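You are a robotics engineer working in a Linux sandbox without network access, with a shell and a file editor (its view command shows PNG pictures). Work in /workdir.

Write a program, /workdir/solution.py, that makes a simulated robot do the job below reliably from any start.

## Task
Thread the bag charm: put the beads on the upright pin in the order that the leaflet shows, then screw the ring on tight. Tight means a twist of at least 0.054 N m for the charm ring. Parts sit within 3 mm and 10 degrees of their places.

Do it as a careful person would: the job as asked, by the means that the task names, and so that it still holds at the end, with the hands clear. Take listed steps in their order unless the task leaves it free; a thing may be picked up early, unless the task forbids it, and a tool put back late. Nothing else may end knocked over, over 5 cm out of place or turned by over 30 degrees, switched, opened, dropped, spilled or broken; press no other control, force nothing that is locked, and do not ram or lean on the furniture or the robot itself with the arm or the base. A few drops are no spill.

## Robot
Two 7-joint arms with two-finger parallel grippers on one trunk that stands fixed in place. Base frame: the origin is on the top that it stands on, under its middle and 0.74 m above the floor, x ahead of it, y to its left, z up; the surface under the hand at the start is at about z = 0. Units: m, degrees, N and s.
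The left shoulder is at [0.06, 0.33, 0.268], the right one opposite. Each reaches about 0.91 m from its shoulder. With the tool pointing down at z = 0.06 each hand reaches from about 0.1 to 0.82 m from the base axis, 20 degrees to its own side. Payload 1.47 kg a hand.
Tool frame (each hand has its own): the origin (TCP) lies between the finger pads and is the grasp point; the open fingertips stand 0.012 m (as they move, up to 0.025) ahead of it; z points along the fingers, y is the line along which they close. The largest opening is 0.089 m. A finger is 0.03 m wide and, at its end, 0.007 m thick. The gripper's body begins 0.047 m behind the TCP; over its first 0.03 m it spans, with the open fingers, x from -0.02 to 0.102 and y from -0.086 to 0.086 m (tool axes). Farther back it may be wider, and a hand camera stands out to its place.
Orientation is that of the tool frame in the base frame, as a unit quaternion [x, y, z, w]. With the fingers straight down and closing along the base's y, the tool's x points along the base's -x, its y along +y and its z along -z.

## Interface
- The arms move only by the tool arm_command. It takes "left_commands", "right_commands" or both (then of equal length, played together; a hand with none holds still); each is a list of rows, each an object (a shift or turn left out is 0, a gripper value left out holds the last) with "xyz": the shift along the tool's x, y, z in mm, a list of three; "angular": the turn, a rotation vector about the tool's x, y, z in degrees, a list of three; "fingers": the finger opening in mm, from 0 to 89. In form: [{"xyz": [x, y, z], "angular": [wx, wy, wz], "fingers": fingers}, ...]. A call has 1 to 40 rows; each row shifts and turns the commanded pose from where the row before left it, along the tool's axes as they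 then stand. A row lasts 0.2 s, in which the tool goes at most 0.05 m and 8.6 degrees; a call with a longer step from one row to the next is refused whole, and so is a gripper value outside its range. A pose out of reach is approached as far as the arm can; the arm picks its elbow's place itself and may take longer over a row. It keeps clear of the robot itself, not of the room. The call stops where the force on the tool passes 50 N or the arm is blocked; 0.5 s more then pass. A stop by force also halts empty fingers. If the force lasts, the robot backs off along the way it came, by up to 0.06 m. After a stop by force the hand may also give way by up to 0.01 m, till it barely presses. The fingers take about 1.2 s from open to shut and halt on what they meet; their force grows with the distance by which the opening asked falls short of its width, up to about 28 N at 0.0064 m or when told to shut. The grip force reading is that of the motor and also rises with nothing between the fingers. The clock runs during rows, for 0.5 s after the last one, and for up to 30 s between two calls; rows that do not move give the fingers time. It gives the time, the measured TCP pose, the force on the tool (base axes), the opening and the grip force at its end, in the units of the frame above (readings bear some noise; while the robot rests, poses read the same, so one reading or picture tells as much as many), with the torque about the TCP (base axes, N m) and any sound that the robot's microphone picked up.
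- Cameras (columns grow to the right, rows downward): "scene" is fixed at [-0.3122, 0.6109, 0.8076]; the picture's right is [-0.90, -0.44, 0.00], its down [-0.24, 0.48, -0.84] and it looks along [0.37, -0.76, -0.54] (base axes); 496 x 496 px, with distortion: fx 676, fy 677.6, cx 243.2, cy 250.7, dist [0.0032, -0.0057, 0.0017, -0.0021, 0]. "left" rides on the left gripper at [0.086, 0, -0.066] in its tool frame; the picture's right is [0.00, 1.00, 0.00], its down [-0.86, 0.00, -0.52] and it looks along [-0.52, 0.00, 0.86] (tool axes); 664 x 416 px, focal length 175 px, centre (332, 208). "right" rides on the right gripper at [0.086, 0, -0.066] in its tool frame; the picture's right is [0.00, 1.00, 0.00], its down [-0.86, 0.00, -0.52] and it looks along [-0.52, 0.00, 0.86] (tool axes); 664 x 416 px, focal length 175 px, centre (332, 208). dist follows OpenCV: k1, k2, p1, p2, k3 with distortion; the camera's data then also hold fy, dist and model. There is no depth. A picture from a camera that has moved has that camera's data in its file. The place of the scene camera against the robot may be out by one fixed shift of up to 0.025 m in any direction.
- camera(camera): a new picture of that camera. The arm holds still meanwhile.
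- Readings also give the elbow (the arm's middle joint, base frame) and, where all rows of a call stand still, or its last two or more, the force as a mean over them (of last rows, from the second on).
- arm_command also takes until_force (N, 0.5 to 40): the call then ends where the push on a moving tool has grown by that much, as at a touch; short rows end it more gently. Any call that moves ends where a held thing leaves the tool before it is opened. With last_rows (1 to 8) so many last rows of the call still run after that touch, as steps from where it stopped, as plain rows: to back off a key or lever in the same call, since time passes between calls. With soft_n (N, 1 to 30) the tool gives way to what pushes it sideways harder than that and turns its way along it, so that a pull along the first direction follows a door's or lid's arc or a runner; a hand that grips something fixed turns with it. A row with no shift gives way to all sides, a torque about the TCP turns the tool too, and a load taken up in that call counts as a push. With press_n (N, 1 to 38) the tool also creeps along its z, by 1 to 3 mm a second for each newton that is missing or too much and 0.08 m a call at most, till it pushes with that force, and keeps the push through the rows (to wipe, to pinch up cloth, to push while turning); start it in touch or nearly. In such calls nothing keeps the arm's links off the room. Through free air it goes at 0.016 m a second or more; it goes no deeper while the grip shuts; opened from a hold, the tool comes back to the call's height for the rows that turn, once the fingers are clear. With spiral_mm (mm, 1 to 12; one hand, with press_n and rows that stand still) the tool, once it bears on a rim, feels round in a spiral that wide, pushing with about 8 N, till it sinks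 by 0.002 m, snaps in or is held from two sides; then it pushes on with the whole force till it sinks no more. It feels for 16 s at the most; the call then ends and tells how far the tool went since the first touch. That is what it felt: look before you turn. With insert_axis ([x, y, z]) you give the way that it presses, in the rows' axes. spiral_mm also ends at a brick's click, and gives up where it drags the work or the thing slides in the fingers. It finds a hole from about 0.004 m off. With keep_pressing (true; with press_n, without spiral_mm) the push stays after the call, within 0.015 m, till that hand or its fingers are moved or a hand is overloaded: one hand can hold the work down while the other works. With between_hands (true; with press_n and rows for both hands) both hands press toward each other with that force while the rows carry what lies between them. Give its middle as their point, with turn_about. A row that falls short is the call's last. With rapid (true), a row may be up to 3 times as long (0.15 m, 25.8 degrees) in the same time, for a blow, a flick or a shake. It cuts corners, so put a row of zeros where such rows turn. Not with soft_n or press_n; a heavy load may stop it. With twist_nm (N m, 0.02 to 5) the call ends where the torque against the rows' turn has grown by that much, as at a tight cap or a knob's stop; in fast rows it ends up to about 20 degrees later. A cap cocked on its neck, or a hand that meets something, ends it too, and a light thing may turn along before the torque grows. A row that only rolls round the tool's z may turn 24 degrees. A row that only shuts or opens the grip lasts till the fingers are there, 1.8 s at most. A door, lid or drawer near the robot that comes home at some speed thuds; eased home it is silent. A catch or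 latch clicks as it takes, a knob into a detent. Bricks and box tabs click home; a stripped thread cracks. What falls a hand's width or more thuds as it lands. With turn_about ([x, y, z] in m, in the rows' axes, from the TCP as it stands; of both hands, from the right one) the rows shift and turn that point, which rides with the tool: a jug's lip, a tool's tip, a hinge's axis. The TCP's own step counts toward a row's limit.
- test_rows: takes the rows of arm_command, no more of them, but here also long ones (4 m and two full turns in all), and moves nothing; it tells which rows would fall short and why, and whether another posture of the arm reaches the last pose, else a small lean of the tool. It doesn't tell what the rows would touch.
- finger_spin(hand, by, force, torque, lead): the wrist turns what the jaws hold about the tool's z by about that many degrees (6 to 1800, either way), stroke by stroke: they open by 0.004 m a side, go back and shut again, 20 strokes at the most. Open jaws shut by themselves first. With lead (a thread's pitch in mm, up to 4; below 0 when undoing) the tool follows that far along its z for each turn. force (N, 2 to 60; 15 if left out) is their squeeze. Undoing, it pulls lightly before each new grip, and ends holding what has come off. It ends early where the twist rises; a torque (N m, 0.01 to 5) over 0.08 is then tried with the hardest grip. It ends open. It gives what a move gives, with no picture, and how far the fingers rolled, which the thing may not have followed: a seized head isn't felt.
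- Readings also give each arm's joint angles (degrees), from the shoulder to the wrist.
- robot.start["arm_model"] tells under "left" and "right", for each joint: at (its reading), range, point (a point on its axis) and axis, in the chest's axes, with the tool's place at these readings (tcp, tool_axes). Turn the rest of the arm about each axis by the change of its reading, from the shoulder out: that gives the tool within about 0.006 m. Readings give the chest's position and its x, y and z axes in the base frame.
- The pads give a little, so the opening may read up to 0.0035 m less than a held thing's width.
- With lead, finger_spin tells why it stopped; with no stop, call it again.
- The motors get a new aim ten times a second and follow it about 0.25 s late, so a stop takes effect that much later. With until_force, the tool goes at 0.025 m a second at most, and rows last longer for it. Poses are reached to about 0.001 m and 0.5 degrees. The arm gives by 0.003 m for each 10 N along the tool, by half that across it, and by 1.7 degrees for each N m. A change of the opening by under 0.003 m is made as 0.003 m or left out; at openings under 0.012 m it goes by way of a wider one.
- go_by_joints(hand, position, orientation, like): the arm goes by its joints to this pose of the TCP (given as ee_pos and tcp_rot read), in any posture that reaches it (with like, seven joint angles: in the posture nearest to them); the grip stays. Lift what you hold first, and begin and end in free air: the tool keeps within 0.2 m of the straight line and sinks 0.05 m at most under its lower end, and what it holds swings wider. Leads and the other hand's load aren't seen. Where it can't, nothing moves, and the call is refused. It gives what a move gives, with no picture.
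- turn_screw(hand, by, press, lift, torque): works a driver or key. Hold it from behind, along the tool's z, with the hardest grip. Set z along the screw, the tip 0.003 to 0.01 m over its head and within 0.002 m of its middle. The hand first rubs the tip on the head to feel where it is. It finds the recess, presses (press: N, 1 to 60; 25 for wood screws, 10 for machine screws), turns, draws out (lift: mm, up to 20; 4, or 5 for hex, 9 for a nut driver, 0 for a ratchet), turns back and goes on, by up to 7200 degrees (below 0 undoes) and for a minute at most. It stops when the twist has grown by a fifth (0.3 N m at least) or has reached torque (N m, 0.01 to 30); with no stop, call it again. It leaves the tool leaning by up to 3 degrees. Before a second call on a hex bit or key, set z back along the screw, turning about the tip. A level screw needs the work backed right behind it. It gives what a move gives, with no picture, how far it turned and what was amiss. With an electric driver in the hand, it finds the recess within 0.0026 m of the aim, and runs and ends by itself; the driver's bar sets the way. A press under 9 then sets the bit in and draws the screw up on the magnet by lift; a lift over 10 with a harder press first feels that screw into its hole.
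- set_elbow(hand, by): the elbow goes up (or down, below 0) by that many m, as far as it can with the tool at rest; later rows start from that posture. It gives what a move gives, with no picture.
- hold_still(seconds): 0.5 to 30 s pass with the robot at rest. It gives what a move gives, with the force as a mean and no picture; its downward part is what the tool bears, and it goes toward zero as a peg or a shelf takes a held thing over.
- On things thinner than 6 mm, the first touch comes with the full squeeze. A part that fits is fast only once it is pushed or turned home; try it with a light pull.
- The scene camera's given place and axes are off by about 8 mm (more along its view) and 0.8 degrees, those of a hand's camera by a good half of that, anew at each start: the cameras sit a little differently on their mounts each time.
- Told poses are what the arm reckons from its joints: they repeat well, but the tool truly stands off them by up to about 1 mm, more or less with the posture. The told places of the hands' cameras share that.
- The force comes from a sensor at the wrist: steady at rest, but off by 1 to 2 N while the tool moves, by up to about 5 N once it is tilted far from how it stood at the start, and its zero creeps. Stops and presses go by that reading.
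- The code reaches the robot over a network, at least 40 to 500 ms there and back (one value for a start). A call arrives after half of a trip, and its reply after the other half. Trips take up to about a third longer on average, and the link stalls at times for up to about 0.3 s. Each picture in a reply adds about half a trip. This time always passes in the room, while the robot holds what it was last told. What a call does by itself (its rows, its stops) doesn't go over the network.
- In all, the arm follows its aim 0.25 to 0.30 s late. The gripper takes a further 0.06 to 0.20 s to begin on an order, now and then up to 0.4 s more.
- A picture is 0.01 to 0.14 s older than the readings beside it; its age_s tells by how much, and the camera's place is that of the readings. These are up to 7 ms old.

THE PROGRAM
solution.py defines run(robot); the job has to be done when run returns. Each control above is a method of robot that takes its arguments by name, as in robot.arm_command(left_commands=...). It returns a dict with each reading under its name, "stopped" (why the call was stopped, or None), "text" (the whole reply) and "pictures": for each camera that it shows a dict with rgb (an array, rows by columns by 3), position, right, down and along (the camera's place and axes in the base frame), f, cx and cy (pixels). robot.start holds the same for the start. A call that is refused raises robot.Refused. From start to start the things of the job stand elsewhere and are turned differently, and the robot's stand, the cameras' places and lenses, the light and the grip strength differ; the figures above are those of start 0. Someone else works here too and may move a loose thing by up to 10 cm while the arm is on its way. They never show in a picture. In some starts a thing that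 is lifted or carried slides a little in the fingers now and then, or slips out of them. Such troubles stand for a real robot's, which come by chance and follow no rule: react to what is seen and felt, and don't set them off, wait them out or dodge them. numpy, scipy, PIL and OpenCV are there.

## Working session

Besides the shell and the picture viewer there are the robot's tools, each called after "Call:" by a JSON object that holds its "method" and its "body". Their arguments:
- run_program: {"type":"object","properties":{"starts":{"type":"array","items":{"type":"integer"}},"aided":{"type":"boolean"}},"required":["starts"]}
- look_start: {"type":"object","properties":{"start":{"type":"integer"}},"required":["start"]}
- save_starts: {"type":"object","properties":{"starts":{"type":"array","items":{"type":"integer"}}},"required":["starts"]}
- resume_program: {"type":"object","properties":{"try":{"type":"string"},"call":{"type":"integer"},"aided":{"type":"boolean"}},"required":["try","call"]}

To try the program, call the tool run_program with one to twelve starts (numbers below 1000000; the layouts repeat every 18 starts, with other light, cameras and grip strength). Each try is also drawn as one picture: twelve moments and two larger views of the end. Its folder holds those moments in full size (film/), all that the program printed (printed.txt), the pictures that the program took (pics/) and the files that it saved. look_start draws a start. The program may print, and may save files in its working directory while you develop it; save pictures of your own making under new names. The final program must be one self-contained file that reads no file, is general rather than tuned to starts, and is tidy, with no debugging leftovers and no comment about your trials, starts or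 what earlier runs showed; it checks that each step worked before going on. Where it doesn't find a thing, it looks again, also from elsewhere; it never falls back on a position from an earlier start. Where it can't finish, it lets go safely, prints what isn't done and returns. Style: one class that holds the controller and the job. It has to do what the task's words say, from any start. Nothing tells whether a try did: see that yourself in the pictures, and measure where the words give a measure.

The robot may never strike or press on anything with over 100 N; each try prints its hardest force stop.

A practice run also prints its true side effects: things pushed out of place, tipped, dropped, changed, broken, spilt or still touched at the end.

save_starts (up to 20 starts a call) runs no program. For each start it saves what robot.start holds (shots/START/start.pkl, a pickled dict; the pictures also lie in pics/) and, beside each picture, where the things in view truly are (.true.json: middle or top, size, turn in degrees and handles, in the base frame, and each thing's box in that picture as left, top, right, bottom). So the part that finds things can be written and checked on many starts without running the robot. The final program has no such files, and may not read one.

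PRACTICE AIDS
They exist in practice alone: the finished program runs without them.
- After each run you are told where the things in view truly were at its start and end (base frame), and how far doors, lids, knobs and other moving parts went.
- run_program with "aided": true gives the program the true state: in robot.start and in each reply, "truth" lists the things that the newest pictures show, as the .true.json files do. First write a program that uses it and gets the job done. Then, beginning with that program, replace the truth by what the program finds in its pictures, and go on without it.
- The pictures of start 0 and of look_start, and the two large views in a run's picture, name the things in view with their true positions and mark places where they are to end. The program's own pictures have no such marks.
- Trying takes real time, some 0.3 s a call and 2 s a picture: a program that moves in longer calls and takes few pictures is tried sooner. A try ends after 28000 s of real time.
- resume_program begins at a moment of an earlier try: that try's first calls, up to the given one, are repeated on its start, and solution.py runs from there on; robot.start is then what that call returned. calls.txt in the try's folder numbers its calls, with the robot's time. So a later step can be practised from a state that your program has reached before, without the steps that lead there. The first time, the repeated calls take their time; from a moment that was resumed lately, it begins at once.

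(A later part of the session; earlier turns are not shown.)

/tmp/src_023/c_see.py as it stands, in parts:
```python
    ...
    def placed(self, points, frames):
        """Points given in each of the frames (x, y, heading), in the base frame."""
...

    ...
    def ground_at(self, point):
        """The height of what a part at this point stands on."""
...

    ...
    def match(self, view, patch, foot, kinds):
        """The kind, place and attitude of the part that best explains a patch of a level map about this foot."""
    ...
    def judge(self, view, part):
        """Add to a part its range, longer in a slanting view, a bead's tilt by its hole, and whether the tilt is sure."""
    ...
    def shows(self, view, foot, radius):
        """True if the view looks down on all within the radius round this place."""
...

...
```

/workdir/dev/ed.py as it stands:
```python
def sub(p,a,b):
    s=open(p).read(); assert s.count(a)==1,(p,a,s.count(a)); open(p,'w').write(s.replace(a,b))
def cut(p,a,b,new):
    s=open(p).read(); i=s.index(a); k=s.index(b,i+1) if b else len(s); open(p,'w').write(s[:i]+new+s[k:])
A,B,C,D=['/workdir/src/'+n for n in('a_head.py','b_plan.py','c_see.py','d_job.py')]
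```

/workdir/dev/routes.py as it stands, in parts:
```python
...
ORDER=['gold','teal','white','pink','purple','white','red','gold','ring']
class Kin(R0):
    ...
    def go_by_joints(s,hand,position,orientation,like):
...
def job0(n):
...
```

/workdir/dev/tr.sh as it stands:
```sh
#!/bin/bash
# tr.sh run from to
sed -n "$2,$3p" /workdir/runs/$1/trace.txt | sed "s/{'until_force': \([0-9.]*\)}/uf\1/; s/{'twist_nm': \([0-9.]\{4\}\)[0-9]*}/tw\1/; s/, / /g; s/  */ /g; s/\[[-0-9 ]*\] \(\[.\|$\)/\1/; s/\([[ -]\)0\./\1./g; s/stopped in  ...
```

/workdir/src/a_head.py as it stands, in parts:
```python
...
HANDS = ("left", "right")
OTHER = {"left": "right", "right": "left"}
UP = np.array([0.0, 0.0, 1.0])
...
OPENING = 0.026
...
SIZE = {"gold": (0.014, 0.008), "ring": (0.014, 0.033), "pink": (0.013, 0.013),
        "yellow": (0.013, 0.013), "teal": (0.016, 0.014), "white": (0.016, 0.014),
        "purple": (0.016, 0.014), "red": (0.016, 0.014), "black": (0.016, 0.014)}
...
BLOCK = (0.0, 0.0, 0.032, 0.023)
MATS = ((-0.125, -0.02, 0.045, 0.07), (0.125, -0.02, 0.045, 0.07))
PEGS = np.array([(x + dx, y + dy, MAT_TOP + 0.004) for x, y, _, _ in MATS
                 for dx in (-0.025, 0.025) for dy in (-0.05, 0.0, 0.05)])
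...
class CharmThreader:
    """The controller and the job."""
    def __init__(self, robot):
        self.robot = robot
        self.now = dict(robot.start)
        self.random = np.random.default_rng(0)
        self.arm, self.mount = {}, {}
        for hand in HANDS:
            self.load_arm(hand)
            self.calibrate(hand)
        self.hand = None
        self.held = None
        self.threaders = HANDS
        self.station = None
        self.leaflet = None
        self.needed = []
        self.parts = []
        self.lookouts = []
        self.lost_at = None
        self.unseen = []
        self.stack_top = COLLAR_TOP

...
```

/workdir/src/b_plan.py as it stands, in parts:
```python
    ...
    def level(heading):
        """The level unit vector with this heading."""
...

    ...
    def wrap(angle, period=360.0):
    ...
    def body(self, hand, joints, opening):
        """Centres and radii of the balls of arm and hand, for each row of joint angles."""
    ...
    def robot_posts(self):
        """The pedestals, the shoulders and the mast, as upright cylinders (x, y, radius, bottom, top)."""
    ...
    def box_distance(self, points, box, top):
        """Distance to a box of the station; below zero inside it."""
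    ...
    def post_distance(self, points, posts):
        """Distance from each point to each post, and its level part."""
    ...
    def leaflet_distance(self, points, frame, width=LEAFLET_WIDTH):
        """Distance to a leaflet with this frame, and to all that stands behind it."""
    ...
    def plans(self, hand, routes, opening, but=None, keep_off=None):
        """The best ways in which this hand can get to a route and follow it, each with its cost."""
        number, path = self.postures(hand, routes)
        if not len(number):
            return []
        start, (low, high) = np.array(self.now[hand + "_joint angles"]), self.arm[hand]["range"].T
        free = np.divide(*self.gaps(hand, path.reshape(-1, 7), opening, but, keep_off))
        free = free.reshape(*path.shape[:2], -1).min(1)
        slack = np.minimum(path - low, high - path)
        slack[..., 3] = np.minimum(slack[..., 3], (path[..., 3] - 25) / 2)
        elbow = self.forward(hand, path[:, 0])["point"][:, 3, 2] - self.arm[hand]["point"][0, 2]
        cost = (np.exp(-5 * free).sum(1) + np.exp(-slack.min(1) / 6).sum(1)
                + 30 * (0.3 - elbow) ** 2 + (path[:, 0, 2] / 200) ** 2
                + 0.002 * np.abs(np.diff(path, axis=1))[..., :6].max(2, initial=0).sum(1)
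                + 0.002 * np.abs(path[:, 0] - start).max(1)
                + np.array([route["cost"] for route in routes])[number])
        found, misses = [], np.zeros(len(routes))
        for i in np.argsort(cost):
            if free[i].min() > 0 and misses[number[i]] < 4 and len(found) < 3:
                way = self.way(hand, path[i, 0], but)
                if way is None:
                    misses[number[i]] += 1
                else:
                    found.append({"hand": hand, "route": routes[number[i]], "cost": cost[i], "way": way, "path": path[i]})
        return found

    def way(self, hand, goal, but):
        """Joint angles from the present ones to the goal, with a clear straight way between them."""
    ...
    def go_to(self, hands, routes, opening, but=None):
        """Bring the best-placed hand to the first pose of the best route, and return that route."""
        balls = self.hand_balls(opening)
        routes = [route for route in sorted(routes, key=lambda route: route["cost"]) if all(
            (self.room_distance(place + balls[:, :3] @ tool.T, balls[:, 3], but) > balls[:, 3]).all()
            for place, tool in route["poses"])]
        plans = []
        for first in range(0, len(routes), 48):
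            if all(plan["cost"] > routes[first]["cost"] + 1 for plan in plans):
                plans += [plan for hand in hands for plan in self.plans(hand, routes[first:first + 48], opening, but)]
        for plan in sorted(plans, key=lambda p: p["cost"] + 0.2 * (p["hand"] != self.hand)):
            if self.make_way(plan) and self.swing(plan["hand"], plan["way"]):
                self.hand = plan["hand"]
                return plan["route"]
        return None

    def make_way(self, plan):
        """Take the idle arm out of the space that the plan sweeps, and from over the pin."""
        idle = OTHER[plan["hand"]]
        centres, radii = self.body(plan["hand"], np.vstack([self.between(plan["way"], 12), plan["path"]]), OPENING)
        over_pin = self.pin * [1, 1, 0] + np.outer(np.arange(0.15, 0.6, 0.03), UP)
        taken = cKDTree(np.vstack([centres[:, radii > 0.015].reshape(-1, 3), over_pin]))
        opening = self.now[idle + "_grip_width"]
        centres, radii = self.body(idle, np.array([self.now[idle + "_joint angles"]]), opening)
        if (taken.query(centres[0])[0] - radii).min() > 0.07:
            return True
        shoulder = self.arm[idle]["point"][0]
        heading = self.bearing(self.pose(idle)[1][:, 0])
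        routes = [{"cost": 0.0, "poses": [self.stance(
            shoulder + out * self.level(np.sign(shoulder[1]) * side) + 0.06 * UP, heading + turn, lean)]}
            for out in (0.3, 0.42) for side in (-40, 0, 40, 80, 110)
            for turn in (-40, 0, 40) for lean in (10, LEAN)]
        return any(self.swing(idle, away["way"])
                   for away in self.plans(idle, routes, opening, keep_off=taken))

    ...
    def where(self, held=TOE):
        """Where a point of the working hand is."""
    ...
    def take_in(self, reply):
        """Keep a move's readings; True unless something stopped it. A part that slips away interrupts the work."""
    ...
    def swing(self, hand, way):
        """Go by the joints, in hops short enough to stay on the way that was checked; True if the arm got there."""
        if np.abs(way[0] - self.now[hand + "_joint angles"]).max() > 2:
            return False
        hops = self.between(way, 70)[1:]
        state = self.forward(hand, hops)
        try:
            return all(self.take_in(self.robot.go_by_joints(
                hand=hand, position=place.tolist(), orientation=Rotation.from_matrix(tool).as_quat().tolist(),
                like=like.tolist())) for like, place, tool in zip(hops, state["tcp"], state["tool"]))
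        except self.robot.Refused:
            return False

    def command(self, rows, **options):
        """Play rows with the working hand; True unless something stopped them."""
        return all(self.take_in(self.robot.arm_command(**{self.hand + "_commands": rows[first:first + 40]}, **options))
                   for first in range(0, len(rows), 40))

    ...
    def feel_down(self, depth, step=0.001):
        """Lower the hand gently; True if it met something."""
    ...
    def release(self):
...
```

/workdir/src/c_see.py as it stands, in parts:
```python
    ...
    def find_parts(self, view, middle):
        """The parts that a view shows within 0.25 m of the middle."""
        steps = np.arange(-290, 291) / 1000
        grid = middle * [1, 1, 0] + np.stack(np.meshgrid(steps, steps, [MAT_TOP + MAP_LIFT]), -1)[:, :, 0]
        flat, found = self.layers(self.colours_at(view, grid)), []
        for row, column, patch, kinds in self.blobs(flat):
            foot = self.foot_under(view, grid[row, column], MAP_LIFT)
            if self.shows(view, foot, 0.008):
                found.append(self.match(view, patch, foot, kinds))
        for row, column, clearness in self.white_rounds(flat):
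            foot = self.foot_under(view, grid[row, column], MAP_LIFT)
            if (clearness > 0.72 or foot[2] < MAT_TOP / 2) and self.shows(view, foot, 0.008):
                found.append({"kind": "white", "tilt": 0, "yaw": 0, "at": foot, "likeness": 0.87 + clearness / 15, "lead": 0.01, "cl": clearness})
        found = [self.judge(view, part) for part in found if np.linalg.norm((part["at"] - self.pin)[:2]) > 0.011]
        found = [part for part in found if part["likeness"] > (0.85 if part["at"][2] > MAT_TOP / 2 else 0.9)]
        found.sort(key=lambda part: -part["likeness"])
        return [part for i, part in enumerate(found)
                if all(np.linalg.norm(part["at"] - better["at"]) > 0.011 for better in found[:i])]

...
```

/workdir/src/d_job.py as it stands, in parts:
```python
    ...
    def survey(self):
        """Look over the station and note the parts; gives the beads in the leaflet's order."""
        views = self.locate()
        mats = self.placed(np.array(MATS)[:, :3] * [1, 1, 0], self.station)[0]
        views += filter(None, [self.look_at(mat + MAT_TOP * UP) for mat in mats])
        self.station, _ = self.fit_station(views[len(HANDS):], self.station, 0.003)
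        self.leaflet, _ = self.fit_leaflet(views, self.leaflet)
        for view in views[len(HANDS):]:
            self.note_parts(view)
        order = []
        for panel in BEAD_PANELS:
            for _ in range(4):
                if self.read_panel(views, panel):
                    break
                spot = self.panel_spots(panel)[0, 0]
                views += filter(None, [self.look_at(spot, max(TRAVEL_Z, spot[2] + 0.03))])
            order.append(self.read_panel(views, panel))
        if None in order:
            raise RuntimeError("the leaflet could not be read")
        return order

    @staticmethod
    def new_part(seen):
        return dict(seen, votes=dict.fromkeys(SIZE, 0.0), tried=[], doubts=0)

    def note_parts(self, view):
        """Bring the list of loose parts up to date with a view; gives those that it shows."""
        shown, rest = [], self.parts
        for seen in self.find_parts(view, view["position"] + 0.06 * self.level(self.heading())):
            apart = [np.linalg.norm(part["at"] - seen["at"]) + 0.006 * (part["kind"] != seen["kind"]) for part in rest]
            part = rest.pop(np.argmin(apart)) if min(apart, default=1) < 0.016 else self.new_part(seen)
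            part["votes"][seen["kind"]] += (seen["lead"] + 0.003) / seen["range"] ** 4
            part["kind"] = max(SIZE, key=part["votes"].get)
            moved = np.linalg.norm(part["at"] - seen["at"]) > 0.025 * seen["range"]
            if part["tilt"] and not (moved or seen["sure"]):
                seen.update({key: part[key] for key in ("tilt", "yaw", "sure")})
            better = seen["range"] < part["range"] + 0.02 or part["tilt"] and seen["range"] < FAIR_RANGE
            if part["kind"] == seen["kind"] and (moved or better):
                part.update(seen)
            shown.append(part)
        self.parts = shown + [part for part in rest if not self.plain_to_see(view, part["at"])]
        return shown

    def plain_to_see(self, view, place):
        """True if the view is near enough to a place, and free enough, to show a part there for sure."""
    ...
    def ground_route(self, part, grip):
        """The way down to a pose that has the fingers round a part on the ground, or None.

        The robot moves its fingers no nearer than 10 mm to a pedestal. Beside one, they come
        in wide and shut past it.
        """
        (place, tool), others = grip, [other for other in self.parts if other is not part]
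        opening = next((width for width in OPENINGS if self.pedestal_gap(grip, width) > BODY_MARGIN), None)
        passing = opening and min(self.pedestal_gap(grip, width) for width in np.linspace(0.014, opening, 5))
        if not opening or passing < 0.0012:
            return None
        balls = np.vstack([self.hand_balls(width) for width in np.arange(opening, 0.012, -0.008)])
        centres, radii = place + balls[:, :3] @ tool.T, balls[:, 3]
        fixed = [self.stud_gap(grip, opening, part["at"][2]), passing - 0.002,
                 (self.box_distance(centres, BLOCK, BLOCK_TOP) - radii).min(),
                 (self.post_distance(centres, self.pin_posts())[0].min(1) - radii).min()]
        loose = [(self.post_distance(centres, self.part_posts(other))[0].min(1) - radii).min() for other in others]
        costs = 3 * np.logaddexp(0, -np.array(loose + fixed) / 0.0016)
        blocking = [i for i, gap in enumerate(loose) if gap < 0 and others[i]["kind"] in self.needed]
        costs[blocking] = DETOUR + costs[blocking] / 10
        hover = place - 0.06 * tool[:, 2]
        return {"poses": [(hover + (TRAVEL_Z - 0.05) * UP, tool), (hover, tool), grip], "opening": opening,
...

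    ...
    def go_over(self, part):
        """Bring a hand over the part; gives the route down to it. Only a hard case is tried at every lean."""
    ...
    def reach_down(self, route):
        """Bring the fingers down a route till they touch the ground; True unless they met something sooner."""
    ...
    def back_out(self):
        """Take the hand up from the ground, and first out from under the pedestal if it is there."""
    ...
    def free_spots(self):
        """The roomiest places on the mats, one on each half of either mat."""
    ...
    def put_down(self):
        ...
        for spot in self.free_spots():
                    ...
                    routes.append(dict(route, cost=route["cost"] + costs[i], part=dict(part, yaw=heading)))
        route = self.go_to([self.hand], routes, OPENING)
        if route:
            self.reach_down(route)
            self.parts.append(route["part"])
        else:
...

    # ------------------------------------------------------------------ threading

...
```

```bash
cd /workdir && a=$(grep -n "DROP" runs/023_start13/trace.txt | sed -n 2p | cut -d: -f1); b=$(grep -n "== purple" runs/023_start13/trace.txt | head -1 | cut -d: -f1); dev/tr.sh 023_start13 $a $b 200 | grep -v "^ plans\|^ go_\|^ parts\|^GO [a-z]* None\|^GO [a-z]* {'cost'" | grep -v "^ arm . n[0-9]* t" | sed "s/'//g; s/opening/o/; s/heading/h/; s/ F \[[^]]*\] Tz [^ ]*//" | awk '/LOOK/{printf "%s ",$2; next} {if($0!=p) print; p=$0}' | head -120 | cut -c1-130
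```

```text
DROP
 arm l n1 26.0 t184 [.3991 .1431 .078] w .026 
MEET False
 arm l n1 26.0 t185 [.3991 .1431 .078] w .026 
== pink
9  T pink square bead [.406 .141 .006] 10.0 90
 T pink polish bottle [.288 -.132 .035] 45.0 0
 CHOSE [.4071 .1398 . ] 0 5 {pink: 6.0}
GO right {o: .026 cost: .04 h: 95.0 lean: 45.0 ready: 1.0} 3.4s
 arm r n1 26.0 t207 [.411 .0918 .2112] w .0256 
10  T pink square bead [.406 .141 .006] 10.0 90
 T pink polish bottle [.288 -.132 .035] 45.0 0
== pink
 CHOSE [.4069 .1398 . ] 90 10 {pink: 34.5}
11  T pink square bead [.406 .141 .006] 10.0 90
 T pink polish bottle [.288 -.132 .035] 45.0 0
12  T pink square bead [.406 .141 .006] 10.0 90
 T pink polish bottle [.288 -.132 .035] 45.0 0
13  T pink square bead [.406 .141 .006] 10.0 90
 T pink polish bottle [.288 -.132 .035] 45.0 0
14  T pink square bead [.406 .141 .006] 10.0 90
 T pink polish bottle [.288 -.132 .035] 45.0 0
15  T pink square bead [.406 .141 .006] 10.0 90
 T pink polish bottle [.288 -.132 .035] 45.0 0
GO right {o: .026 cost: 10.352 h: 190.0 lean: -6.0 ready: .0} 9.5s
 arm r n1 26.0 t290 [.388 .1378 .226] w .0256 
16  T pink square bead [.406 .141 .006] 10.0 90
 T pink polish bottle [.288 -.132 .035] 45.0 0
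 arm r n1 26.0 t294 [.3878 .1377 .086] w .0256 
 arm r n11 uf4 t299 [.3966 .1388 .0259] w .0256 
 arm r n15 uf3 t300 [.3965 .1387 .0259] w .026 ["TOUCH@2
 arm r n1 0 t306 [.3972 .1383 .0265] w .0127 
 REFUSED go_by_joints it found no way there; nothing moved
 arm r n40 uf3 t328 [.3771 .1458 .064] w .0127 
 arm r n15 uf3 t332 [.3758 .1462 .0295] w .0127 ["TOUCH@14
 arm r n1 26.0 t333 [.3763 .1463 .0304] w .0256 
== pink
17  T pink square bead [.398 .135 .006] -131.0 90
 T pink polish bottle [.288 -.132 .035] 45.0 0
 CHOSE [.3966 .134 . ] 0 60 {pink: 2.2}
GO right {o: .026 cost: .014 h: 330.0 lean: 45.0 ready: 1.0} 3.2s
 arm r n1 26.0 t350 [.3542 .1587 .2114] w .0256 
18  T pink square bead [.398 .135 .006] -131.0 90
 T pink polish bottle [.288 -.132 .035] 45.0 0
== pink
 CHOSE [.3984 .134 . ] 90 55 {pink: 30.5}
19  T pink square bead [.398 .135 .006] -131.0 90
 T pink polish bottle [.288 -.132 .035] 45.0 0
20  T pink square bead [.398 .135 .006] -131.0 90
 T pink polish bottle [.288 -.132 .035] 45.0 0
GO right {o: .026 cost: 10.404 h: 140.0 lean: -6.0 ready: .0} 4.7s
 arm r n1 26.0 t385 [.3863 .1447 .2262] w .0256 
21  T pink square bead [.398 .135 .006] -131.0 90
 T pink polish bottle [.288 -.132 .035] 45.0 0
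 arm r n1 26.0 t390 [.3856 .1452 .0865] w .0256 
 arm r n11 uf4 t394 [.3898 .1406 .0265] w .0256 
 arm r n15 uf3 t396 [.3898 .1408 .0265] w .0256 ["TOUCH@4
 arm r n1 0 t399 [.391 .1405 .0273] w .0127 
 REFUSED go_by_joints it found no way there; nothing moved
 arm r n40 uf3 t420 [.3859 .1384 .0634] w .0127 
 arm r n14 uf3 t424 [.3857 .1391 .0298] w .0127 ["TOUCH@13
 arm r n1 26.0 t425 [.3866 .1393 .0306] w .026 
== pink
 REFUSED go_by_joints it found no way there; nothing moved
22  T pink square bead [.407 .121 .006] 124.0 90
 T pink polish bottle [.288 -.132 .035] 45.0 0
 CHOSE [.4067 .1196 . ] 0 50 {pink: .8}
GO left {o: .026 cost: .028 h: 230.0 lean: 45.0 ready: 1.0} 4.5s
 arm l n1 26.0 t451 [.4379 .1576 .2115] w .026 
23  T pink square bead [.407 .121 .006] 124.0 90
 T pink polish bottle [.288 -.132 .035] 45.0 0
== pink
 CHOSE [.407 .1205 . ] 90 30 {pink: 25.0}
24  T pink square bead [.407 .121 .006] 124.0 90
 T pink polish bottle [.288 -.132 .035] 45.0 0
GO left {o: .026 cost: 10.5 h: 30.0 lean: -6.0 ready: .0} 6.0s
 arm l n1 26.0 t484 [.424 .1295 .2252] w .026 
25  T pink square bead [.407 .121 .006] 124.0 90
 T pink polish bottle [.288 -.132 .035] 45.0 0
 arm l n1 26.0 t488 [.4241 .1298 .0868] w .026 
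 arm l n10 uf4 t492 [.4173 .1266 .0266] w .026 ["TOUCH@10
 arm l n15 uf3 t494 [.4172 .1265 .0266] w .026 ["TOUCH@3
 arm l n1 0 t497 [.4181 .1266 .0275] w .0127 
GO left {o: .026 cost: 2.175} 5.7s
 arm l n11 uf4 t511 [.4275 .2304 .0416] w .0127 ["TOUCH@5
 arm l n1 26.0 t512 [.4265 .2297 .0417] w .026 
== pink
 CHOSE [.433 .2648 .006 ] 0 80 {}
GO left {o: .026 cost: .403 h: 85.0 lean: 45.0 ready: 1.0} 2.0s
 arm l n1 26.0 t522 [.4285 .2159 .2167] w .026 
26  T pink square bead [.427 .248 .013] 171.0 0
 T pink polish bottle [.288 -.132 .035] 45.0 0
== pink
 CHOSE [.4277 .2483 .006 ] 0 80 {pink: 27.3}
GO left {o: .026 cost: 3.273 h: 95.0 lean: 45.0 ready: 1.0} 2.0s
 arm l n1 26.0 t531 [.4319 .199 .2168] w .026 
27  T pink square bead [.427 .248 .013] 171.0 0
 T pink polish bottle [.288 -.132 .035] 45.0 0
 arm l n1 26.0 t536 [.4325 .1992 .0777] w .026 
 arm l n10 uf4 t539 [.4298 .2309 .0459] w .026 ["TOUCH@7
== pink
 CHOSE [.4277 .2485 .006 ] 0 80 {pink: 51.0}
GO left {o: .026 cost: 3.086 h: 275.0 lean: 45.0 ready: 1.0} 7.1s
 arm l n1 26.0 t556 [.4235 .2986 .2167] w .026 
28  T pink square bead [.427 .248 .013] 171.0 0
 arm l n1 26.0 t560 [.4236 .2984 .0771] w .026 
 arm l n10 uf4 t564 [.4258 .2614 .0415] w .026 ["TOUCH@9
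== pink
 CHOSE [.4275 .2472 .006 ] 0 75 {pink: 74.4}
GO right {o: .026 cost: 3.255 h: 425.0 lean: 45.0 ready: 1.0} 6.2s
 arm r n1 26.0 t579 [.4062 .2014 .2178] w .026 
29  T pink square bead [.427 .248 .013] 171.0 0
 T pink polish bottle [.288 -.132 .035] 45.0 0
== pink
 CHOSE [.4276 .2476 .006 ] 0 85 {pink: 103.2}
GO left {o: .026 cost: 12.732 h: 325.0 lean: -6.0 ready: .0} 7.5s
 arm l n1 26.0 t597 [.4255 .2494 .2328] w .026 
30  T pink square bead [.427 .248 .013] 171.0 0
 T pink polish bottle [.288 -.132 .035] 45.0 0
 arm l n1 26.0 t602 [.4264 .249 .0931] w .026 
```

```bash
cd /workdir && export OMP_NUM_THREADS=1 OPENBLAS_NUM_THREADS=1; grep -n "REFUSED" runs/023_start13/trace.txt | cut -d: -f1 | tr '\n' ' '; n=$(grep -n "REFUSED" runs/023_start13/trace.txt | head -1 | cut -d: -f1); sed -n "$((n-6)),$((n+5))p" runs/023_start13/trace.txt | sed 's/  */ /g' | cut -c1-190; n=$(grep -n "'cost': 2.175" runs/023_start13/trace.txt | cut -d: -f1);  sed -n "$((n-5)),$((n+4))p" runs/023_start13/trace.txt | sed 's/  */ /g' | cut -c1-230; python - <<'E'
exec(open('/workdir/dev/routes.py').read().split("if __name__")[0])
j=job0(13)
print([(p['kind'],(p['at'][:2]*1000).astype(int).tolist()) for p in j.parts]); print((j.placed(PEGS,j.station)[0][:6,:2]*1000).round().tolist()); print(list(j.free_spots()))
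E
grep -c REFUSED runs/02*/trace.txt
```

```text
272 351 362  arm r n6 t310 [0.3938, 0.1379, 0.097] F [0.1, 0.1, 0.0] Tz 0.0 w 0.0127 [ 50 26 6 106 -10 44 -128] 
 arm r n6 t312 [0.3927, 0.1379, 0.2119] F [0.0, -0.3, -0.1] Tz 0.0 w 0.0127 [ 49 18 8 98 -8 61 -130] 
 plans right [(2.76, [72, 23, 7, 111, -81, 68, 129], 2)]
 go_ r n0 t315 [0.3863, 0.1256, 0.1872] F [0.4, -0.1, 0.3] Tz 0.0 w 0.0127 [ 54 19 9 101 -26 63 -65] 
 go_ r n0 t317 [0.3851, 0.1262, 0.1789] F [0.0, -0.1, 0.0] Tz 0.0 w 0.0127 [ 63 20 5 105 -44 63 -1] 
 go_ r n0 t319 [0.379, 0.1457, 0.1838] F [0.1, -0.2, 0.0] Tz 0.0 w 0.0127 [ 68 21 6 108 -63 65 64] 
 REFUSED go_by_joints it found no way there; nothing moved
GO right None 15.0s
 arm r n40 {'until_force': 3} t328 [0.3771, 0.1458, 0.064] F [0.2, 0.0, 0.4] Tz -0.01 w 0.0127 [ 68 35 4 107 -69 60 77] 
 arm r n15 {'until_force': 3} t332 [0.3758, 0.1462, 0.0295] F [0.0, -0.4, 0.9] Tz 0.04 w 0.0127 [ 69 39 4 106 -71 59 80] ["stopped in row 14 (right hand): the force on the tool changed by as
 arm r n1 26.0 t333 [0.3763, 0.1463, 0.0304] F [1.4, 0.2, 2.8] Tz 0.01 w 0.0256 [ 69 39 4 106 -71 59 80] 
 arm r n6 t335 [0.3755, 0.1459, 0.0592] F [-0.1, -0.3, 0.0] Tz 0.04 w 0.0256 [ 68 35 4 107 -70 60 78] 
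 arm l n6 t501 [0.4223, 0.1284, 0.0982] F [-0.1, -0.1, -0.5] Tz -0.01 w 0.0127 [ 32 4 -5 136 8 44 51] 
 arm l n6 t502 [0.4215, 0.1285, 0.2124] F [0.1, 0.0, -0.6] Tz -0.01 w 0.0127 [ 32 -7 -5 127 5 64 54] 
 plans left [(3.03, [67, 17, -20, 119, -43, 94, 143], 2)]
 go_ l n0 t505 [0.3944, 0.1726, 0.1645] F [0.1, -0.2, -0.4] Tz 0.0 w 0.0127 [ 50 5 -13 123 -19 79 99] 
 go_ l n0 t507 [0.4206, 0.1955, 0.196] F [-0.1, 0.0, -0.8] Tz -0.02 w 0.0127 [ 66 17 -18 118 -43 95 143] 
GO left {'opening': 0.026, 'cost': 2.175} 5.7s
 arm l n9 t509 [0.4251, 0.2217, 0.0442] F [-0.2, -0.2, -0.3] Tz -0.03 w 0.0127 [ 61 34 -17 122 -43 75 153] 
 arm l n11 {'until_force': 4} t511 [0.4275, 0.2304, 0.0416] F [-0.4, -0.3, 0.4] Tz 0.0 w 0.0127 [ 60 34 -18 123 -44 74 154] ["stopped in row 5 (left hand): the force on the tool changed by as much as was asked; the commanded pose 
 arm l n1 26.0 t512 [0.4265, 0.2297, 0.0417] F [-1.5, -0.4, 1.1] Tz 0.0 w 0.026 [ 60 34 -18 123 -44 74 154] 
 arm l n7 t514 [0.4264, 0.23, 0.071] F [-0.1, -0.2, -0.4] Tz -0.02 w 0.026 [ 61 30 -18 124 -44 77 152] 
[('gold', [382, 221]), ('teal', [620, 342]), ('white', [424, 220]), ('pink', [578, 461]), ('purple', [465, 205]), ('white', [584, 376]), ('red', [396, 266]), ('gold', [651, 377]), ('ring', [567, 421]), ('black', [448, 245]), ('yellow', [624, 422])]
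[[447.0, 174.0], [412.0, 210.0], [377.0, 245.0], [483.0, 210.0], [447.0, 245.0], [412.0, 281.0]]
[array([0.43 , 0.27 , 0.006]), array([0.43 , 0.185, 0.006]), array([0.599, 0.404, 0.006]), array([0.617, 0.387, 0.006])]
runs/020_start11/trace.txt:0
runs/020_start14/trace.txt:2
runs/020_start2/trace.txt:0
runs/020_start4/trace.txt:0
runs/020_start6/trace.txt:3
runs/020_start7/trace.txt:3
runs/021_start1/trace.txt:0
runs/021_start14/trace.txt:0
runs/022_start1/trace.txt:6
runs/022_start14/trace.txt:10
runs/023_start11/trace.txt:10
runs/023_start13/trace.txt:3
```

```bash
cd /workdir && export OMP_NUM_THREADS=1 OPENBLAS_NUM_THREADS=1; grep "  parts\|LOOK" runs/023_start13/trace.txt | awk '/LOOK/{printf "%s",$2; next} {print}' | sed -n '1,4p;8,12p;26,34p' | cut -c1-120
cat > dev/refused.py <<'E'
exec(open('/workdir/dev/routes.py').read().split("if __name__")[0])
import re
j=CharmThreader(Kin(11))
for f in sorted(glob.glob('/workdir/runs/02[2-9]*/trace.txt')):
    Q={};W={};P={}
    for l in open(f):
        m=re.match(r'  (?:arm|go_) (.) .* w ([0-9.]+) \[([^]]*)\]',l)
        if m: h={'l':'left','r':'right'}[m[1]]; Q[h]=np.array(m[3].split(),float); W[h]=float(m[2]); last=h
        m=re.match(r' plans (\w+) (\[\(.*)',l)
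        if m: p=eval(m[2])[0]; P[m[1]]=(p[0],np.array(p[1],float)); lp=m[1]
        if 'REFUSED' in l and len(Q)==2:
            h=min(P,key=lambda h:P[h][0]); o=OTHER[h]; way=np.linspace(Q[h],P[h][1],12)
            c,r=j.body(h,way,W[h]); c2,r2=j.body(o,Q[o][None],W[o])
            d=np.linalg.norm(c[:,:,None]-c2[0],axis=3)-r[:,None]-r2; k,a,b=np.unravel_index(d.argmin(),d.shape)
            e=j.post_distance(c,j.robot_posts())[0][:,4:]-r[4:,None]; k2,a2,b2=np.unravel_index(e.argmin(),e.shape)
            print(f.split('/')[3],h[0],Q[h].astype(int),P[h][1].astype(int),'arms %.0f @%d b%d-b%d'%(d.min()*1e3,k,a,b),'post %.0f @%d b%d p%d'%(e.min()*1e3,k2,a2+4,b2),l[24:60].strip())
        if l.startswith('GO'): P={}
E
python dev/refused.py | sed 's/  */ /g' | uniq | cut -c1-200
```

```text
012  parts tea yel gol gol red pin rin whi
  parts tea gol red pur whi gol rin whi bla bla yel? pin?
  parts yel red rin gol tea whi pin bla gol? pur? whi?
3  parts red pur gol whi bla yel? rin? gol? tea? whi? pin?
9  parts red pur whi pin yel? rin? tea? gol? whi? bla?
10  parts pur red whi pin/90:10 bla yel? rin? tea? gol? whi?
11  parts red pur pin/90:10 whi bla yel? rin? tea? gol? whi?
12  parts pur pin/90:10 whi red? bla? yel? rin? tea? gol? whi?
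13  parts pin/90:10 pur? whi? red? bla? yel? rin? tea? gol? whi?
27  parts red pin whi pur? tea? rin? whi? yel? gol?
28  parts tea pin pur whi red? rin? whi? yel? gol?
29  parts pur red pin bla whi bla/90:-130 tea? rin? whi? yel? gol?
30  parts pur whi red pin bla bla?/90:-130 tea? rin? whi? yel? gol?
31  parts red pur pin bla whi bla?/90:-130 tea? rin? whi? yel? gol?
323334  parts red pur whi bla bla?/90:-130 tea? rin? whi? yel? gol?
35  parts red pur whi bla bla?/90:-130 tea? rin? whi? yel? gol?
36  parts red pur/90:0 whi? bla? bla?/90:-130 tea? rin? whi? yel? gol?
37  parts pur/72:-150 red? whi? bla? bla?/90:-130 tea? rin? whi? yel? gol?
022_start1 r [ 57 11 -1 118 -65 20 84] [ 74 25 0 105 -76 61 122] arms 110 @11 b13-b2 post 69 @11 b13 p4 t found no way there; nothing moved
022_start1 l [ -42 -10 -3 106 10 86 -105] [ -41 -10 -3 107 9 85 -105] arms 489 @0 b3-b0 post 128 @0 b4 p4 t found no way there; nothing moved
022_start14 r [-104 -38 -58 159 -18 92 -154] [-168 -41 -57 160 -25 96 -159] arms 136 @8 b6-b24 post 13 @10 b20 p5 t found no way there; nothing moved
022_start14 l [ 22 -32 0 138 47 58 -81] [ 21 -32 1 138 47 58 -81] arms 391 @11 b20-b6 post 112 @11 b4 p4 t found no way there; nothing moved
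022_start14 r [-149 -15 -21 122 0 105 -142] [-158 -44 -58 161 -25 97 -156] arms 200 @11 b6-b20 post 5 @11 b20 p5 t found no way there; nothing moved
022_start14 l [ 36 -9 0 106 10 87 -111] [ 36 -9 0 106 9 87 -111] arms 303 @0 b24-b6 post 128 @0 b4 p4 t found no way there; nothing moved
022_start14 r [-155 -12 -18 123 2 103 -145] [-170 -37 -52 161 -22 94 -163] arms 174 @11 b7-b24 post 9 @11 b20 p5 t found no way there; nothing moved
022_start14 r [-108 -40 -64 156 -23 94 -156] [-167 -41 -57 160 -24 95 -159] arms 198 @6 b6-b21 post 13 @11 b20 p5 t found no way there; nothing moved
022_start14 l [ 32 -13 4 111 11 80 -80] [ 32 -13 4 111 11 80 -80] arms 243 @0 b20-b4 post 126 @0 b4 p4 t found no way there; nothing moved
022_start14 r [-114 -35 -55 159 -17 91 -159] [-164 -39 -53 161 -22 94 -161] arms 142 @9 b6-b20 post 8 @11 b20 p5 t found no way there; nothing moved
022_start14 l [ 40 -18 -1 117 2 71 -8] [ 41 -17 -1 117 1 71 -8] arms 325 @11 b22-b1 post 122 @0 b4 p4 t found no way there; nothing moved
022_start14 l [ 54 -3 11 139 -34 8 85] [ 65 -5 -14 157 -72 -40 32] arms 128 @11 b31-b0 post 43 @11 b21 p6 t found no way there; nothing moved
023_start11 r [-153 16 31 84 24 114 -130] [-157 17 35 83 24 113 -129] arms 232 @0 b0-b20 post 116 @11 b4 p5 t found no way there; nothing moved
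023_start11 l [ 50 -18 -8 117 -4 71 10] [ 52 -18 -10 117 -5 71 11] arms 386 @0 b12-b6 post 122 @11 b4 p4 t found no way there; nothing moved
023_start11 l [ 26 -44 -16 134 -15 79 22] [ 28 -44 -17 133 -16 80 23] arms 116 @11 b21-b13 post 109 @11 b4 p4 t found no way there; nothing moved
023_start11 l [ 3 -12 -6 110 9 81 -84] [ 3 -12 -6 110 9 81 -84] arms 210 @0 b20-b20 post 127 @0 b4 p4 t found no way there; nothing moved
023_start11 r [ -92 -34 -50 142 2 99 -145] [-155 -28 -62 135 -6 102 -151] arms 370 @11 b12-b2 post 49 @11 b9 p6 t found no way there; nothing moved
023_start11 r [ -92 -38 -67 138 -17 113 -156] [-162 -31 -62 136 -6 102 -148] arms 233 @11 b12-b6 post 23 @1 b6 p6 t found no way there; nothing moved
023_start11 l [ -4 -18 3 117 0 71 6] [ -3 -17 3 117 0 71 6] arms 200 @11 b18-b20 post 122 @0 b4 p4 t found no way there; nothing moved
023_start11 r [ 22 -31 -35 132 29 59 -81] [ 70 4 6 124 57 54 -111] arms 97 @11 b20-b2 post 34 @11 b10 p6 t found no way there; nothing moved
023_start13 r [ 68 21 6 108 -63 65 64] [ 72 23 7 111 -81 68 129] arms 113 @11 b13-b2 post 48 @11 b10 p6 t found no way there; nothing moved
023_start13 r [ 71 23 2 106 -61 68 75] [ 69 23 11 111 -82 69 129] arms 110 @11 b13-b2 post 46 @11 b10 p6 t found no way there; nothing moved
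023_start13 l [-32 -14 -4 112 -10 78 69] [ -54 3 31 121 32 89 -139] arms 97 @11 b31-b24 post 126 @0 b4 p4 t found no way there; nothing moved
```

```bash
cd /workdir && export OMP_NUM_THREADS=1 OPENBLAS_NUM_THREADS=1; cat > dev/mast.py <<'E'
exec(open('/workdir/dev/routes.py').read().split("if __name__")[0])
import re
j=CharmThreader(Kin(11)); OK=[];BAD=[]
for f in sorted(glob.glob('/workdir/runs/01[6-9]*/trace.txt')+glob.glob('/workdir/runs/02*/trace.txt')):
    for l in open(f):
        m=re.match(r'  (?:arm|go_) (.) .* w ([0-9.]+) \[([^]]*)\]',l)
        if not m: continue
        h={'l':'left','r':'right'}[m[1]]
        try: q=np.array(m[3].split(),float)
        except Exception: continue
        (BAD if 'would meet' in l else OK).append((h,q,float(m[2])))
for q in ([72,23,7,111,-81,68,129],[74,25,0,105,-76,61,122],[70,4,6,124,57,54,-111],[-155,-28,-62,135,-6,102,-151],[-162,-31,-62,136,-6,102,-148]): BAD.append(('right',np.array(q,float),0.013))
BAD.append(('left',np.array([65,-5,-14,157,-72,-40,32.]),0.013))
def balls(L):
    out=[]
    for h in HANDS:
        q=np.array([x[1] for x in L if x[0]==h])
        if len(q): c,r=j.body(h,q,0.026); out.append(c[:,4:28]); 
    return np.concatenate(out),r[4:28]
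co,r=balls(OK); cb,_=balls(BAD)
# grid of points never within 8mm of a passed ball
g=np.mgrid[-0.2:0.3:0.02,-0.3:0.31:0.02,0.05:0.8:0.02].reshape(3,-1).T
free=np.zeros(len(g),bool)
for k in range(len(r)): free|=cKDTree(co[:,k]).query(g)[0]<r[k]+0.005
P=g[~free]
for c,b in zip(cb,[x for h in HANDS for x in BAD if x[0]==h]):
    d=np.linalg.norm(P[:,None]-c,axis=2)-r; s=d.min(1)<0.02
    near=P[s]; o=np.argsort(np.hypot(near[:,0],near[:,1]))[:1]
    k=(np.hypot(c[:,0],c[:,1])-r).argmin()
    if np.hypot(c[k,0],c[k,1])-r[k]<0.14: print(b[0][0],b[1].astype(int),'ball',k+4,c[k].round(2),'rho %.3f'%(np.hypot(c[k,0],c[k,1])-r[k]))
rho=np.hypot(co[...,0],co[...,1])-r; az=np.degrees(np.arctan2(co[...,1],co[...,0]))
for z in np.arange(0.2,0.7,0.05):
    print('z%.2f'%z,' '.join('%3d'%(1000*rho[m].min()) if (m:=(abs(co[...,2]-z)<0.025)&(abs(j.wrap(az-a))<15)&(rho<0.2)).any() else '  .' for a in range(-180,180,30)))
E
python dev/mast.py
```

```text
l [ 65  -5 -14 157 -72 -40  32] ball 21 [ 0.12 -0.02  0.26] rho 0.088
r [ 75 114 -95 174  74 132 -36] ball 4 [ 0.14 -0.12  0.17] rho 0.133
r [-118  -54  -53  156  -27  112 -158] ball 7 [ 0.05 -0.1   0.44] rho 0.060
r [ -83  -30 -104  152  -25   80 -157] ball 6 [-0.   -0.13  0.49] rho 0.078
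r [ -71  -34 -102  152  -31   85 -156] ball 6 [-0.05 -0.13  0.47] rho 0.092
r [ -98  -30 -104  153  -20   78 -154] ball 7 [-0.   -0.12  0.46] rho 0.068
r [ 70  33   6 108 -68  62  77] ball 10 [0.15 0.06 0.31] rho 0.114
r [ 70  33   6 108 -68  62  77] ball 10 [0.15 0.06 0.31] rho 0.114
r [ 63  24  11 108 -71  41 106] ball 10 [0.17 0.04 0.37] rho 0.125
r [ 73  34   2 105 -64  65  87] ball 5 [ 0.12 -0.13  0.48] rho 0.119
r [ 73  34   2 105 -64  65  87] ball 5 [ 0.12 -0.13  0.48] rho 0.119
r [ 72  23   7 111 -81  68 129] ball 10 [0.13 0.04 0.36] rho 0.093
r [ 74  25   0 105 -76  61 122] ball 9 [0.16 0.03 0.45] rho 0.119
r [  70    4    6  124   57   54 -111] ball 10 [0.12 0.02 0.49] rho 0.079
r [-155  -28  -62  135   -6  102 -151] ball 9 [-0.03 -0.14  0.51] rho 0.094
r [-162  -31  -62  136   -6  102 -148] ball 9 [ 0.   -0.12  0.5 ] rho 0.078
z0.20 143 126  83  64  90  71  75  49  89 164 116 125
z0.25  82  61  51  71  90  51  46  61  72 106  95 110
z0.30 137 104  71  58  45  57  52  55  73 108 116  96
z0.35  76  63  92  79  65  49  47  68  69  91  97 165
z0.40 160  81  84  76  52  54  59  67  69  91 146 160
z0.45   . 142  42  49  43  43  47  65  68 171 182 158
z0.50   .   .  87  64  68  80  77  49  71  96 121 112
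z0.55   .   . 121  90 115  72  77  80  78 130 197   .
z0.60   . 166 192  67 100 106 155 114 115 152   .   .
z0.65   .   .   .   . 191   .   . 185 184   .   .   .
```

View /workdir/start0/pics/000_scene.png

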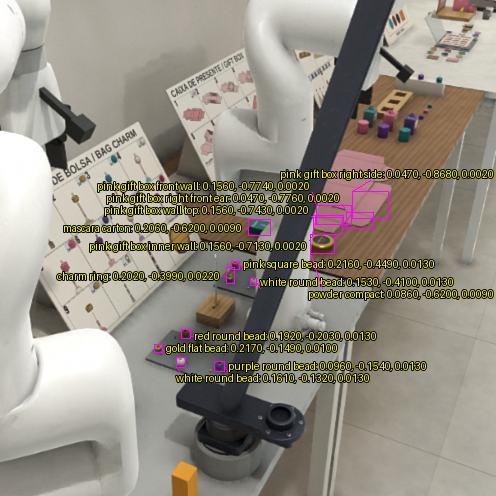

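```bash
cd /workdir && export OMP_NUM_THREADS=1 OPENBLAS_NUM_THREADS=1; grep -c "refused\b" src/b_plan.py; python - <<'E'
exec(open('dev/ed.py').read())
sub(A,'''        self.threaders = HANDS
''','''        self.threaders = HANDS
        self.refused = {hand: [] for hand in HANDS}
''')
sub(B,'''                + 0.002 * np.abs(path[:, 0] - start).max(1)
''','''                + 0.002 * np.abs(path[:, 0] - start).max(1)
                + sum(6 * np.exp(-np.abs(path[:, 0] - joints).max(1) / 25) for joints in self.refused[hand])
''')
cut(B,'''        plans = []
        for first in range(0, len(routes), 48):''','    def make_way(','''        for _ in range(4):
            plans, refusals = [], sum(map(len, self.refused.values()))
            for first in range(0, len(routes), 48):
                if all(plan["cost"] > routes[first]["cost"] + 1 for plan in plans):
                    plans += [plan for hand in hands
                              for plan in self.plans(hand, routes[first:first + 48], opening, but)]
            for plan in sorted(plans, key=lambda p: p["cost"] + 0.2 * (p["hand"] != self.hand)):
                if self.make_way(plan) and self.swing(plan["hand"], plan["way"]):
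                    self.hand = plan["hand"]
                    return plan["route"]
            if refusals == sum(map(len, self.refused.values())):
                break
        return None

''')
cut(B,'''        try:
            return all(self.take_in(self.robot.go_by_joints(''','    def command(','''        try:
            there = all(self.take_in(self.robot.go_by_joints(
                hand=hand, position=place.tolist(), orientation=Rotation.from_matrix(tool).as_quat().tolist(),
                like=like.tolist())) for like, place, tool in zip(hops, state["tcp"], state["tool"]))
        except self.robot.Refused:
            there = False
        if not there:
            self.refused[hand].append(way[-1])
        return there

''')
# black beads
sub(D,'tried=[], doubts=0)','tried=[], doubts=0, credit=0)')
sub(D,'''            shown.append(part)
        self.parts = shown + [part for part in rest if not self.plain_to_see(view, part["at"])]
''','''            part["credit"] = min(part["credit"] + 2, 6) if part["kind"] == "black" else 1
            shown.append(part)
        for part in rest:
            part["credit"] -= self.plain_to_see(view, part["at"])
        self.parts = shown + [part for part in rest if part["credit"] > 0]
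''')
sub(D,'''        """Bring the list of loose parts up to date with a view; gives those that it shows."""''','''        """Bring the list of loose parts up to date with a view; gives those that it shows.

        A black bead is easily missed on a mat, so it takes several views to strike one off.
        """''')
sub(D,'doubts=0, credit=0)','doubts=0, credit=1)')
sub(D,'min(part["credit"] + 2, 6) if','min(part["credit"] + 1, 6) if')
# blockers
sub(D,'''        blocking = [i for i, gap in enumerate(loose) if gap < 0 and others[i]["kind"] in self.needed]''','''        blocking = [i for i, other in enumerate(others)
                    if loose[i] < 0 and other["kind"] in self.needed and len(other["tried"]) < 4]''')
# put down
cut(D,'''        route = self.go_to([self.hand], routes, OPENING)
        if route:
            self.reach_down(route)''','''    # ------------------------------------------------------------------ threading''','''        for last in (False, False, True):
            route = self.go_to([self.hand], routes, OPENING)
            if route is None:
                self.feel_down(self.where()[2], step=0.003)
                break
            if self.reach_down(route) or last:
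                self.parts.append(route["part"])
                break
            self.back_out()
            for other in routes:
                other["cost"] += 5 * (other["part"]["at"] is route["part"]["at"])
        self.release()
        self.back_out()

''')
sub(C,'''        found = [self.judge(view, part) for part in found if np.linalg.norm((part["at"] - self.pin)[:2]) > 0.011]''','''        found = [self.judge(view, part) for part in found if 0.011 < np.linalg.norm((part["at"] - self.pin)[:2]) < 0.4]''')
E
cat > dev/fallen.py <<'E'
exec(open('/workdir/dev/routes.py').read().split("if __name__")[0])
def case(i):
    g=np.random.default_rng(i); n=int(g.choice([0,2,3,4,5,6,7,8,9,10,11,12,14,16,1,13])); j=job0(n)
    k=int(g.integers(9)); kind=ORDER[k]
    for kk in ORDER[:k+1]:
        ps=[p for p in j.parts if p['kind']==kk]
        if ps: p=min(ps,key=lambda p:p['at']@j.level(j.station[2])); j.parts=[q for q in j.parts if q is not p]
    j.stack_top+=sum(SIZE[x][1] for x in ORDER[:k]); j.needed=ORDER[k:]
    tilt={'gold':[0,0,0,90],'ring':[104],'pink':[0,90,90]}.get(kind,[0,43,67,90]); tilt=tilt[g.integers(len(tilt))]
    while True:
        at=j.pin*[1,1,0]+np.r_[g.normal(size=2)*0.075,0]; at[2]=j.ground_at(at)
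        d=j.leaflet_distance(at+0.007*UP,j.leaflet)
        if d<0.0075:
            if d<-0.05: continue
            at+=(d-0.0078)/0.866*j.level(j.leaflet[2]+90); at[2]=j.ground_at(at)
        if j.post_distance(at,j.robot_posts()[:2])[1].min()<0.008: continue
        if min(np.linalg.norm((q['at']-at)[:2]) for q in j.parts)<0.017 or np.linalg.norm((at-j.pin)[:2])<0.016: continue
        if any(0.0<j.box_distance(at,b,1)<0.007 for b in MATS+(BLOCK,)): continue
        break
    p=j.new_part(dict(kind=kind,tilt=tilt,yaw=g.uniform(0,360),at=at,sure=True)); j.parts.append(p)
    return n,j,p
def one(i):
    n,j,p=case(i); t=time.time()
    for _ in range(3):
        r=j.go_over(p)
        if r: break
        p['tried'].append(np.nan)
    info='%d L%d %s t%d (%d,%d,%d) leaf %d fl %d blk %d'%(i,n,p['kind'],p['tilt'],*(p['at']*1000),j.leaflet_distance(p['at']+0.007*UP,j.leaflet)*1e3,j.post_distance(p['at'],j.robot_posts()[:2])[1].min()*1e3,j.box_distance(p['at'],BLOCK,1)*1e3)
    return info,r and (round(r['cost'],1),int(r['lean']),len(p['tried'])),time.time()-t
if __name__=='__main__':
    I=[int(a) for a in sys.argv[2:]] or range(int(sys.argv[1]))
    R=Pool(2).map(one,I,1)
    for a,r,t in R:
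        if not r or r[0]>16 or r[2] or len(sys.argv)>2: print(a,r)
    print('none',sum(not r[1] for r in R),'of',len(R),'time %.1f'%np.mean([r[2] for r in R]))
E
time python dev/fallen.py 120
```

```text
0
8 L12 white t0 (2,-304,0) leaf 309 fl 17 blk 150 None
10 L14 ring t104 (196,-308,30) leaf 112 fl 58 blk -2 (np.float64(22.8), -12, 0)
16 L9 white t90 (244,-213,0) leaf 7 fl 141 blk 63 None
25 L9 teal t90 (177,-220,0) leaf 66 fl 85 blk 37 (np.float64(23.0), -12, 0)
28 L11 gold t0 (158,-329,0) leaf 83 fl 18 blk 7 None
31 L9 ring t104 (195,-244,0) leaf 51 fl 83 blk 13 None
33 L1 pink t90 (388,402,0) leaf 7 fl 256 blk 109 None
36 L7 teal t43 (156,-307,30) leaf 108 fl 19 blk -3 None
41 L11 ring t104 (196,-290,30) leaf 76 fl 62 blk -2 (np.float64(23.1), -6, 0)
44 L11 teal t90 (200,-204,6) leaf 81 fl 113 blk 53 (np.float64(17.6), 0, 0)
46 L9 ring t104 (249,-311,0) leaf 7 fl 110 blk 50 None
48 L3 pink t90 (190,-184,6) leaf 95 fl 121 blk 73 (np.float64(16.2), 45, 0)
50 L14 gold t0 (300,-304,0) leaf 7 fl 162 blk 101 None
51 L7 ring t104 (255,-315,0) leaf 7 fl 116 blk 56 None
54 L5 white t43 (258,-159,0) leaf 7 fl 186 blk 115 None
56 L6 red t43 (280,-215,0) leaf 7 fl 170 blk 91 None
57 L2 red t90 (282,-192,0) leaf 7 fl 184 blk 105 None
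59 L14 white t67 (298,-294,0) leaf 7 fl 161 blk 99 None
64 L9 ring t104 (162,-397,6) leaf 90 fl 46 blk 75 (np.float64(20.7), 32, 0)
67 L14 pink t90 (167,-318,30) leaf 138 fl 28 blk -3 None
69 L0 white t67 (316,-364,0) leaf 7 fl 178 blk 124 None
70 L11 pink t0 (243,-323,0) leaf 13 fl 104 blk 44 None
74 L4 ring t104 (191,-234,0) leaf 57 fl 86 blk 23 (np.float64(25.1), 45, 0)
77 L0 gold t0 (316,-410,0) leaf 7 fl 189 blk 146 None
79 L2 ring t104 (120,-259,0) leaf 156 fl 20 blk 32 None
94 L0 white t90 (126,-276,0) leaf 172 fl 9 blk 26 None
98 L6 ring t104 (82,-247,0) leaf 164 fl 20 blk 71 (np.float64(18.7), -20, 0)
105 L5 white t90 (265,-297,0) leaf 7 fl 128 blk 66 None
106 L9 ring t104 (163,-218,0) leaf 78 fl 78 blk 39 (np.float64(22.2), 45, 0)
108 L0 gold t90 (316,-379,0) leaf 7 fl 180 blk 130 None
109 L9 purple t43 (176,-384,6) leaf 77 fl 50 blk 62 (np.float64(23.0), 32, 0)
112 L4 teal t90 (132,-273,0) leaf 109 fl 16 blk 20 None
113 L5 gold t90 (171,-457,6) leaf 99 fl 96 blk 135 (np.float64(27.9), 60, 0)
114 L3 red t90 (109,-223,0) leaf 170 fl 48 blk 55 (np.float64(16.6), 53, 0)
116 L4 teal t67 (248,-415,0) leaf 11 fl 128 blk 105 None
118 L7 ring t104 (212,-281,0) leaf 43 fl 80 blk 13 None
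119 L7 ring t104 (258,-356,0) leaf 7 fl 120 blk 68 None
none 25 of 120 time 2.8
real	2m59.930s
user	5m54.529s
sys	0m1.629s
```

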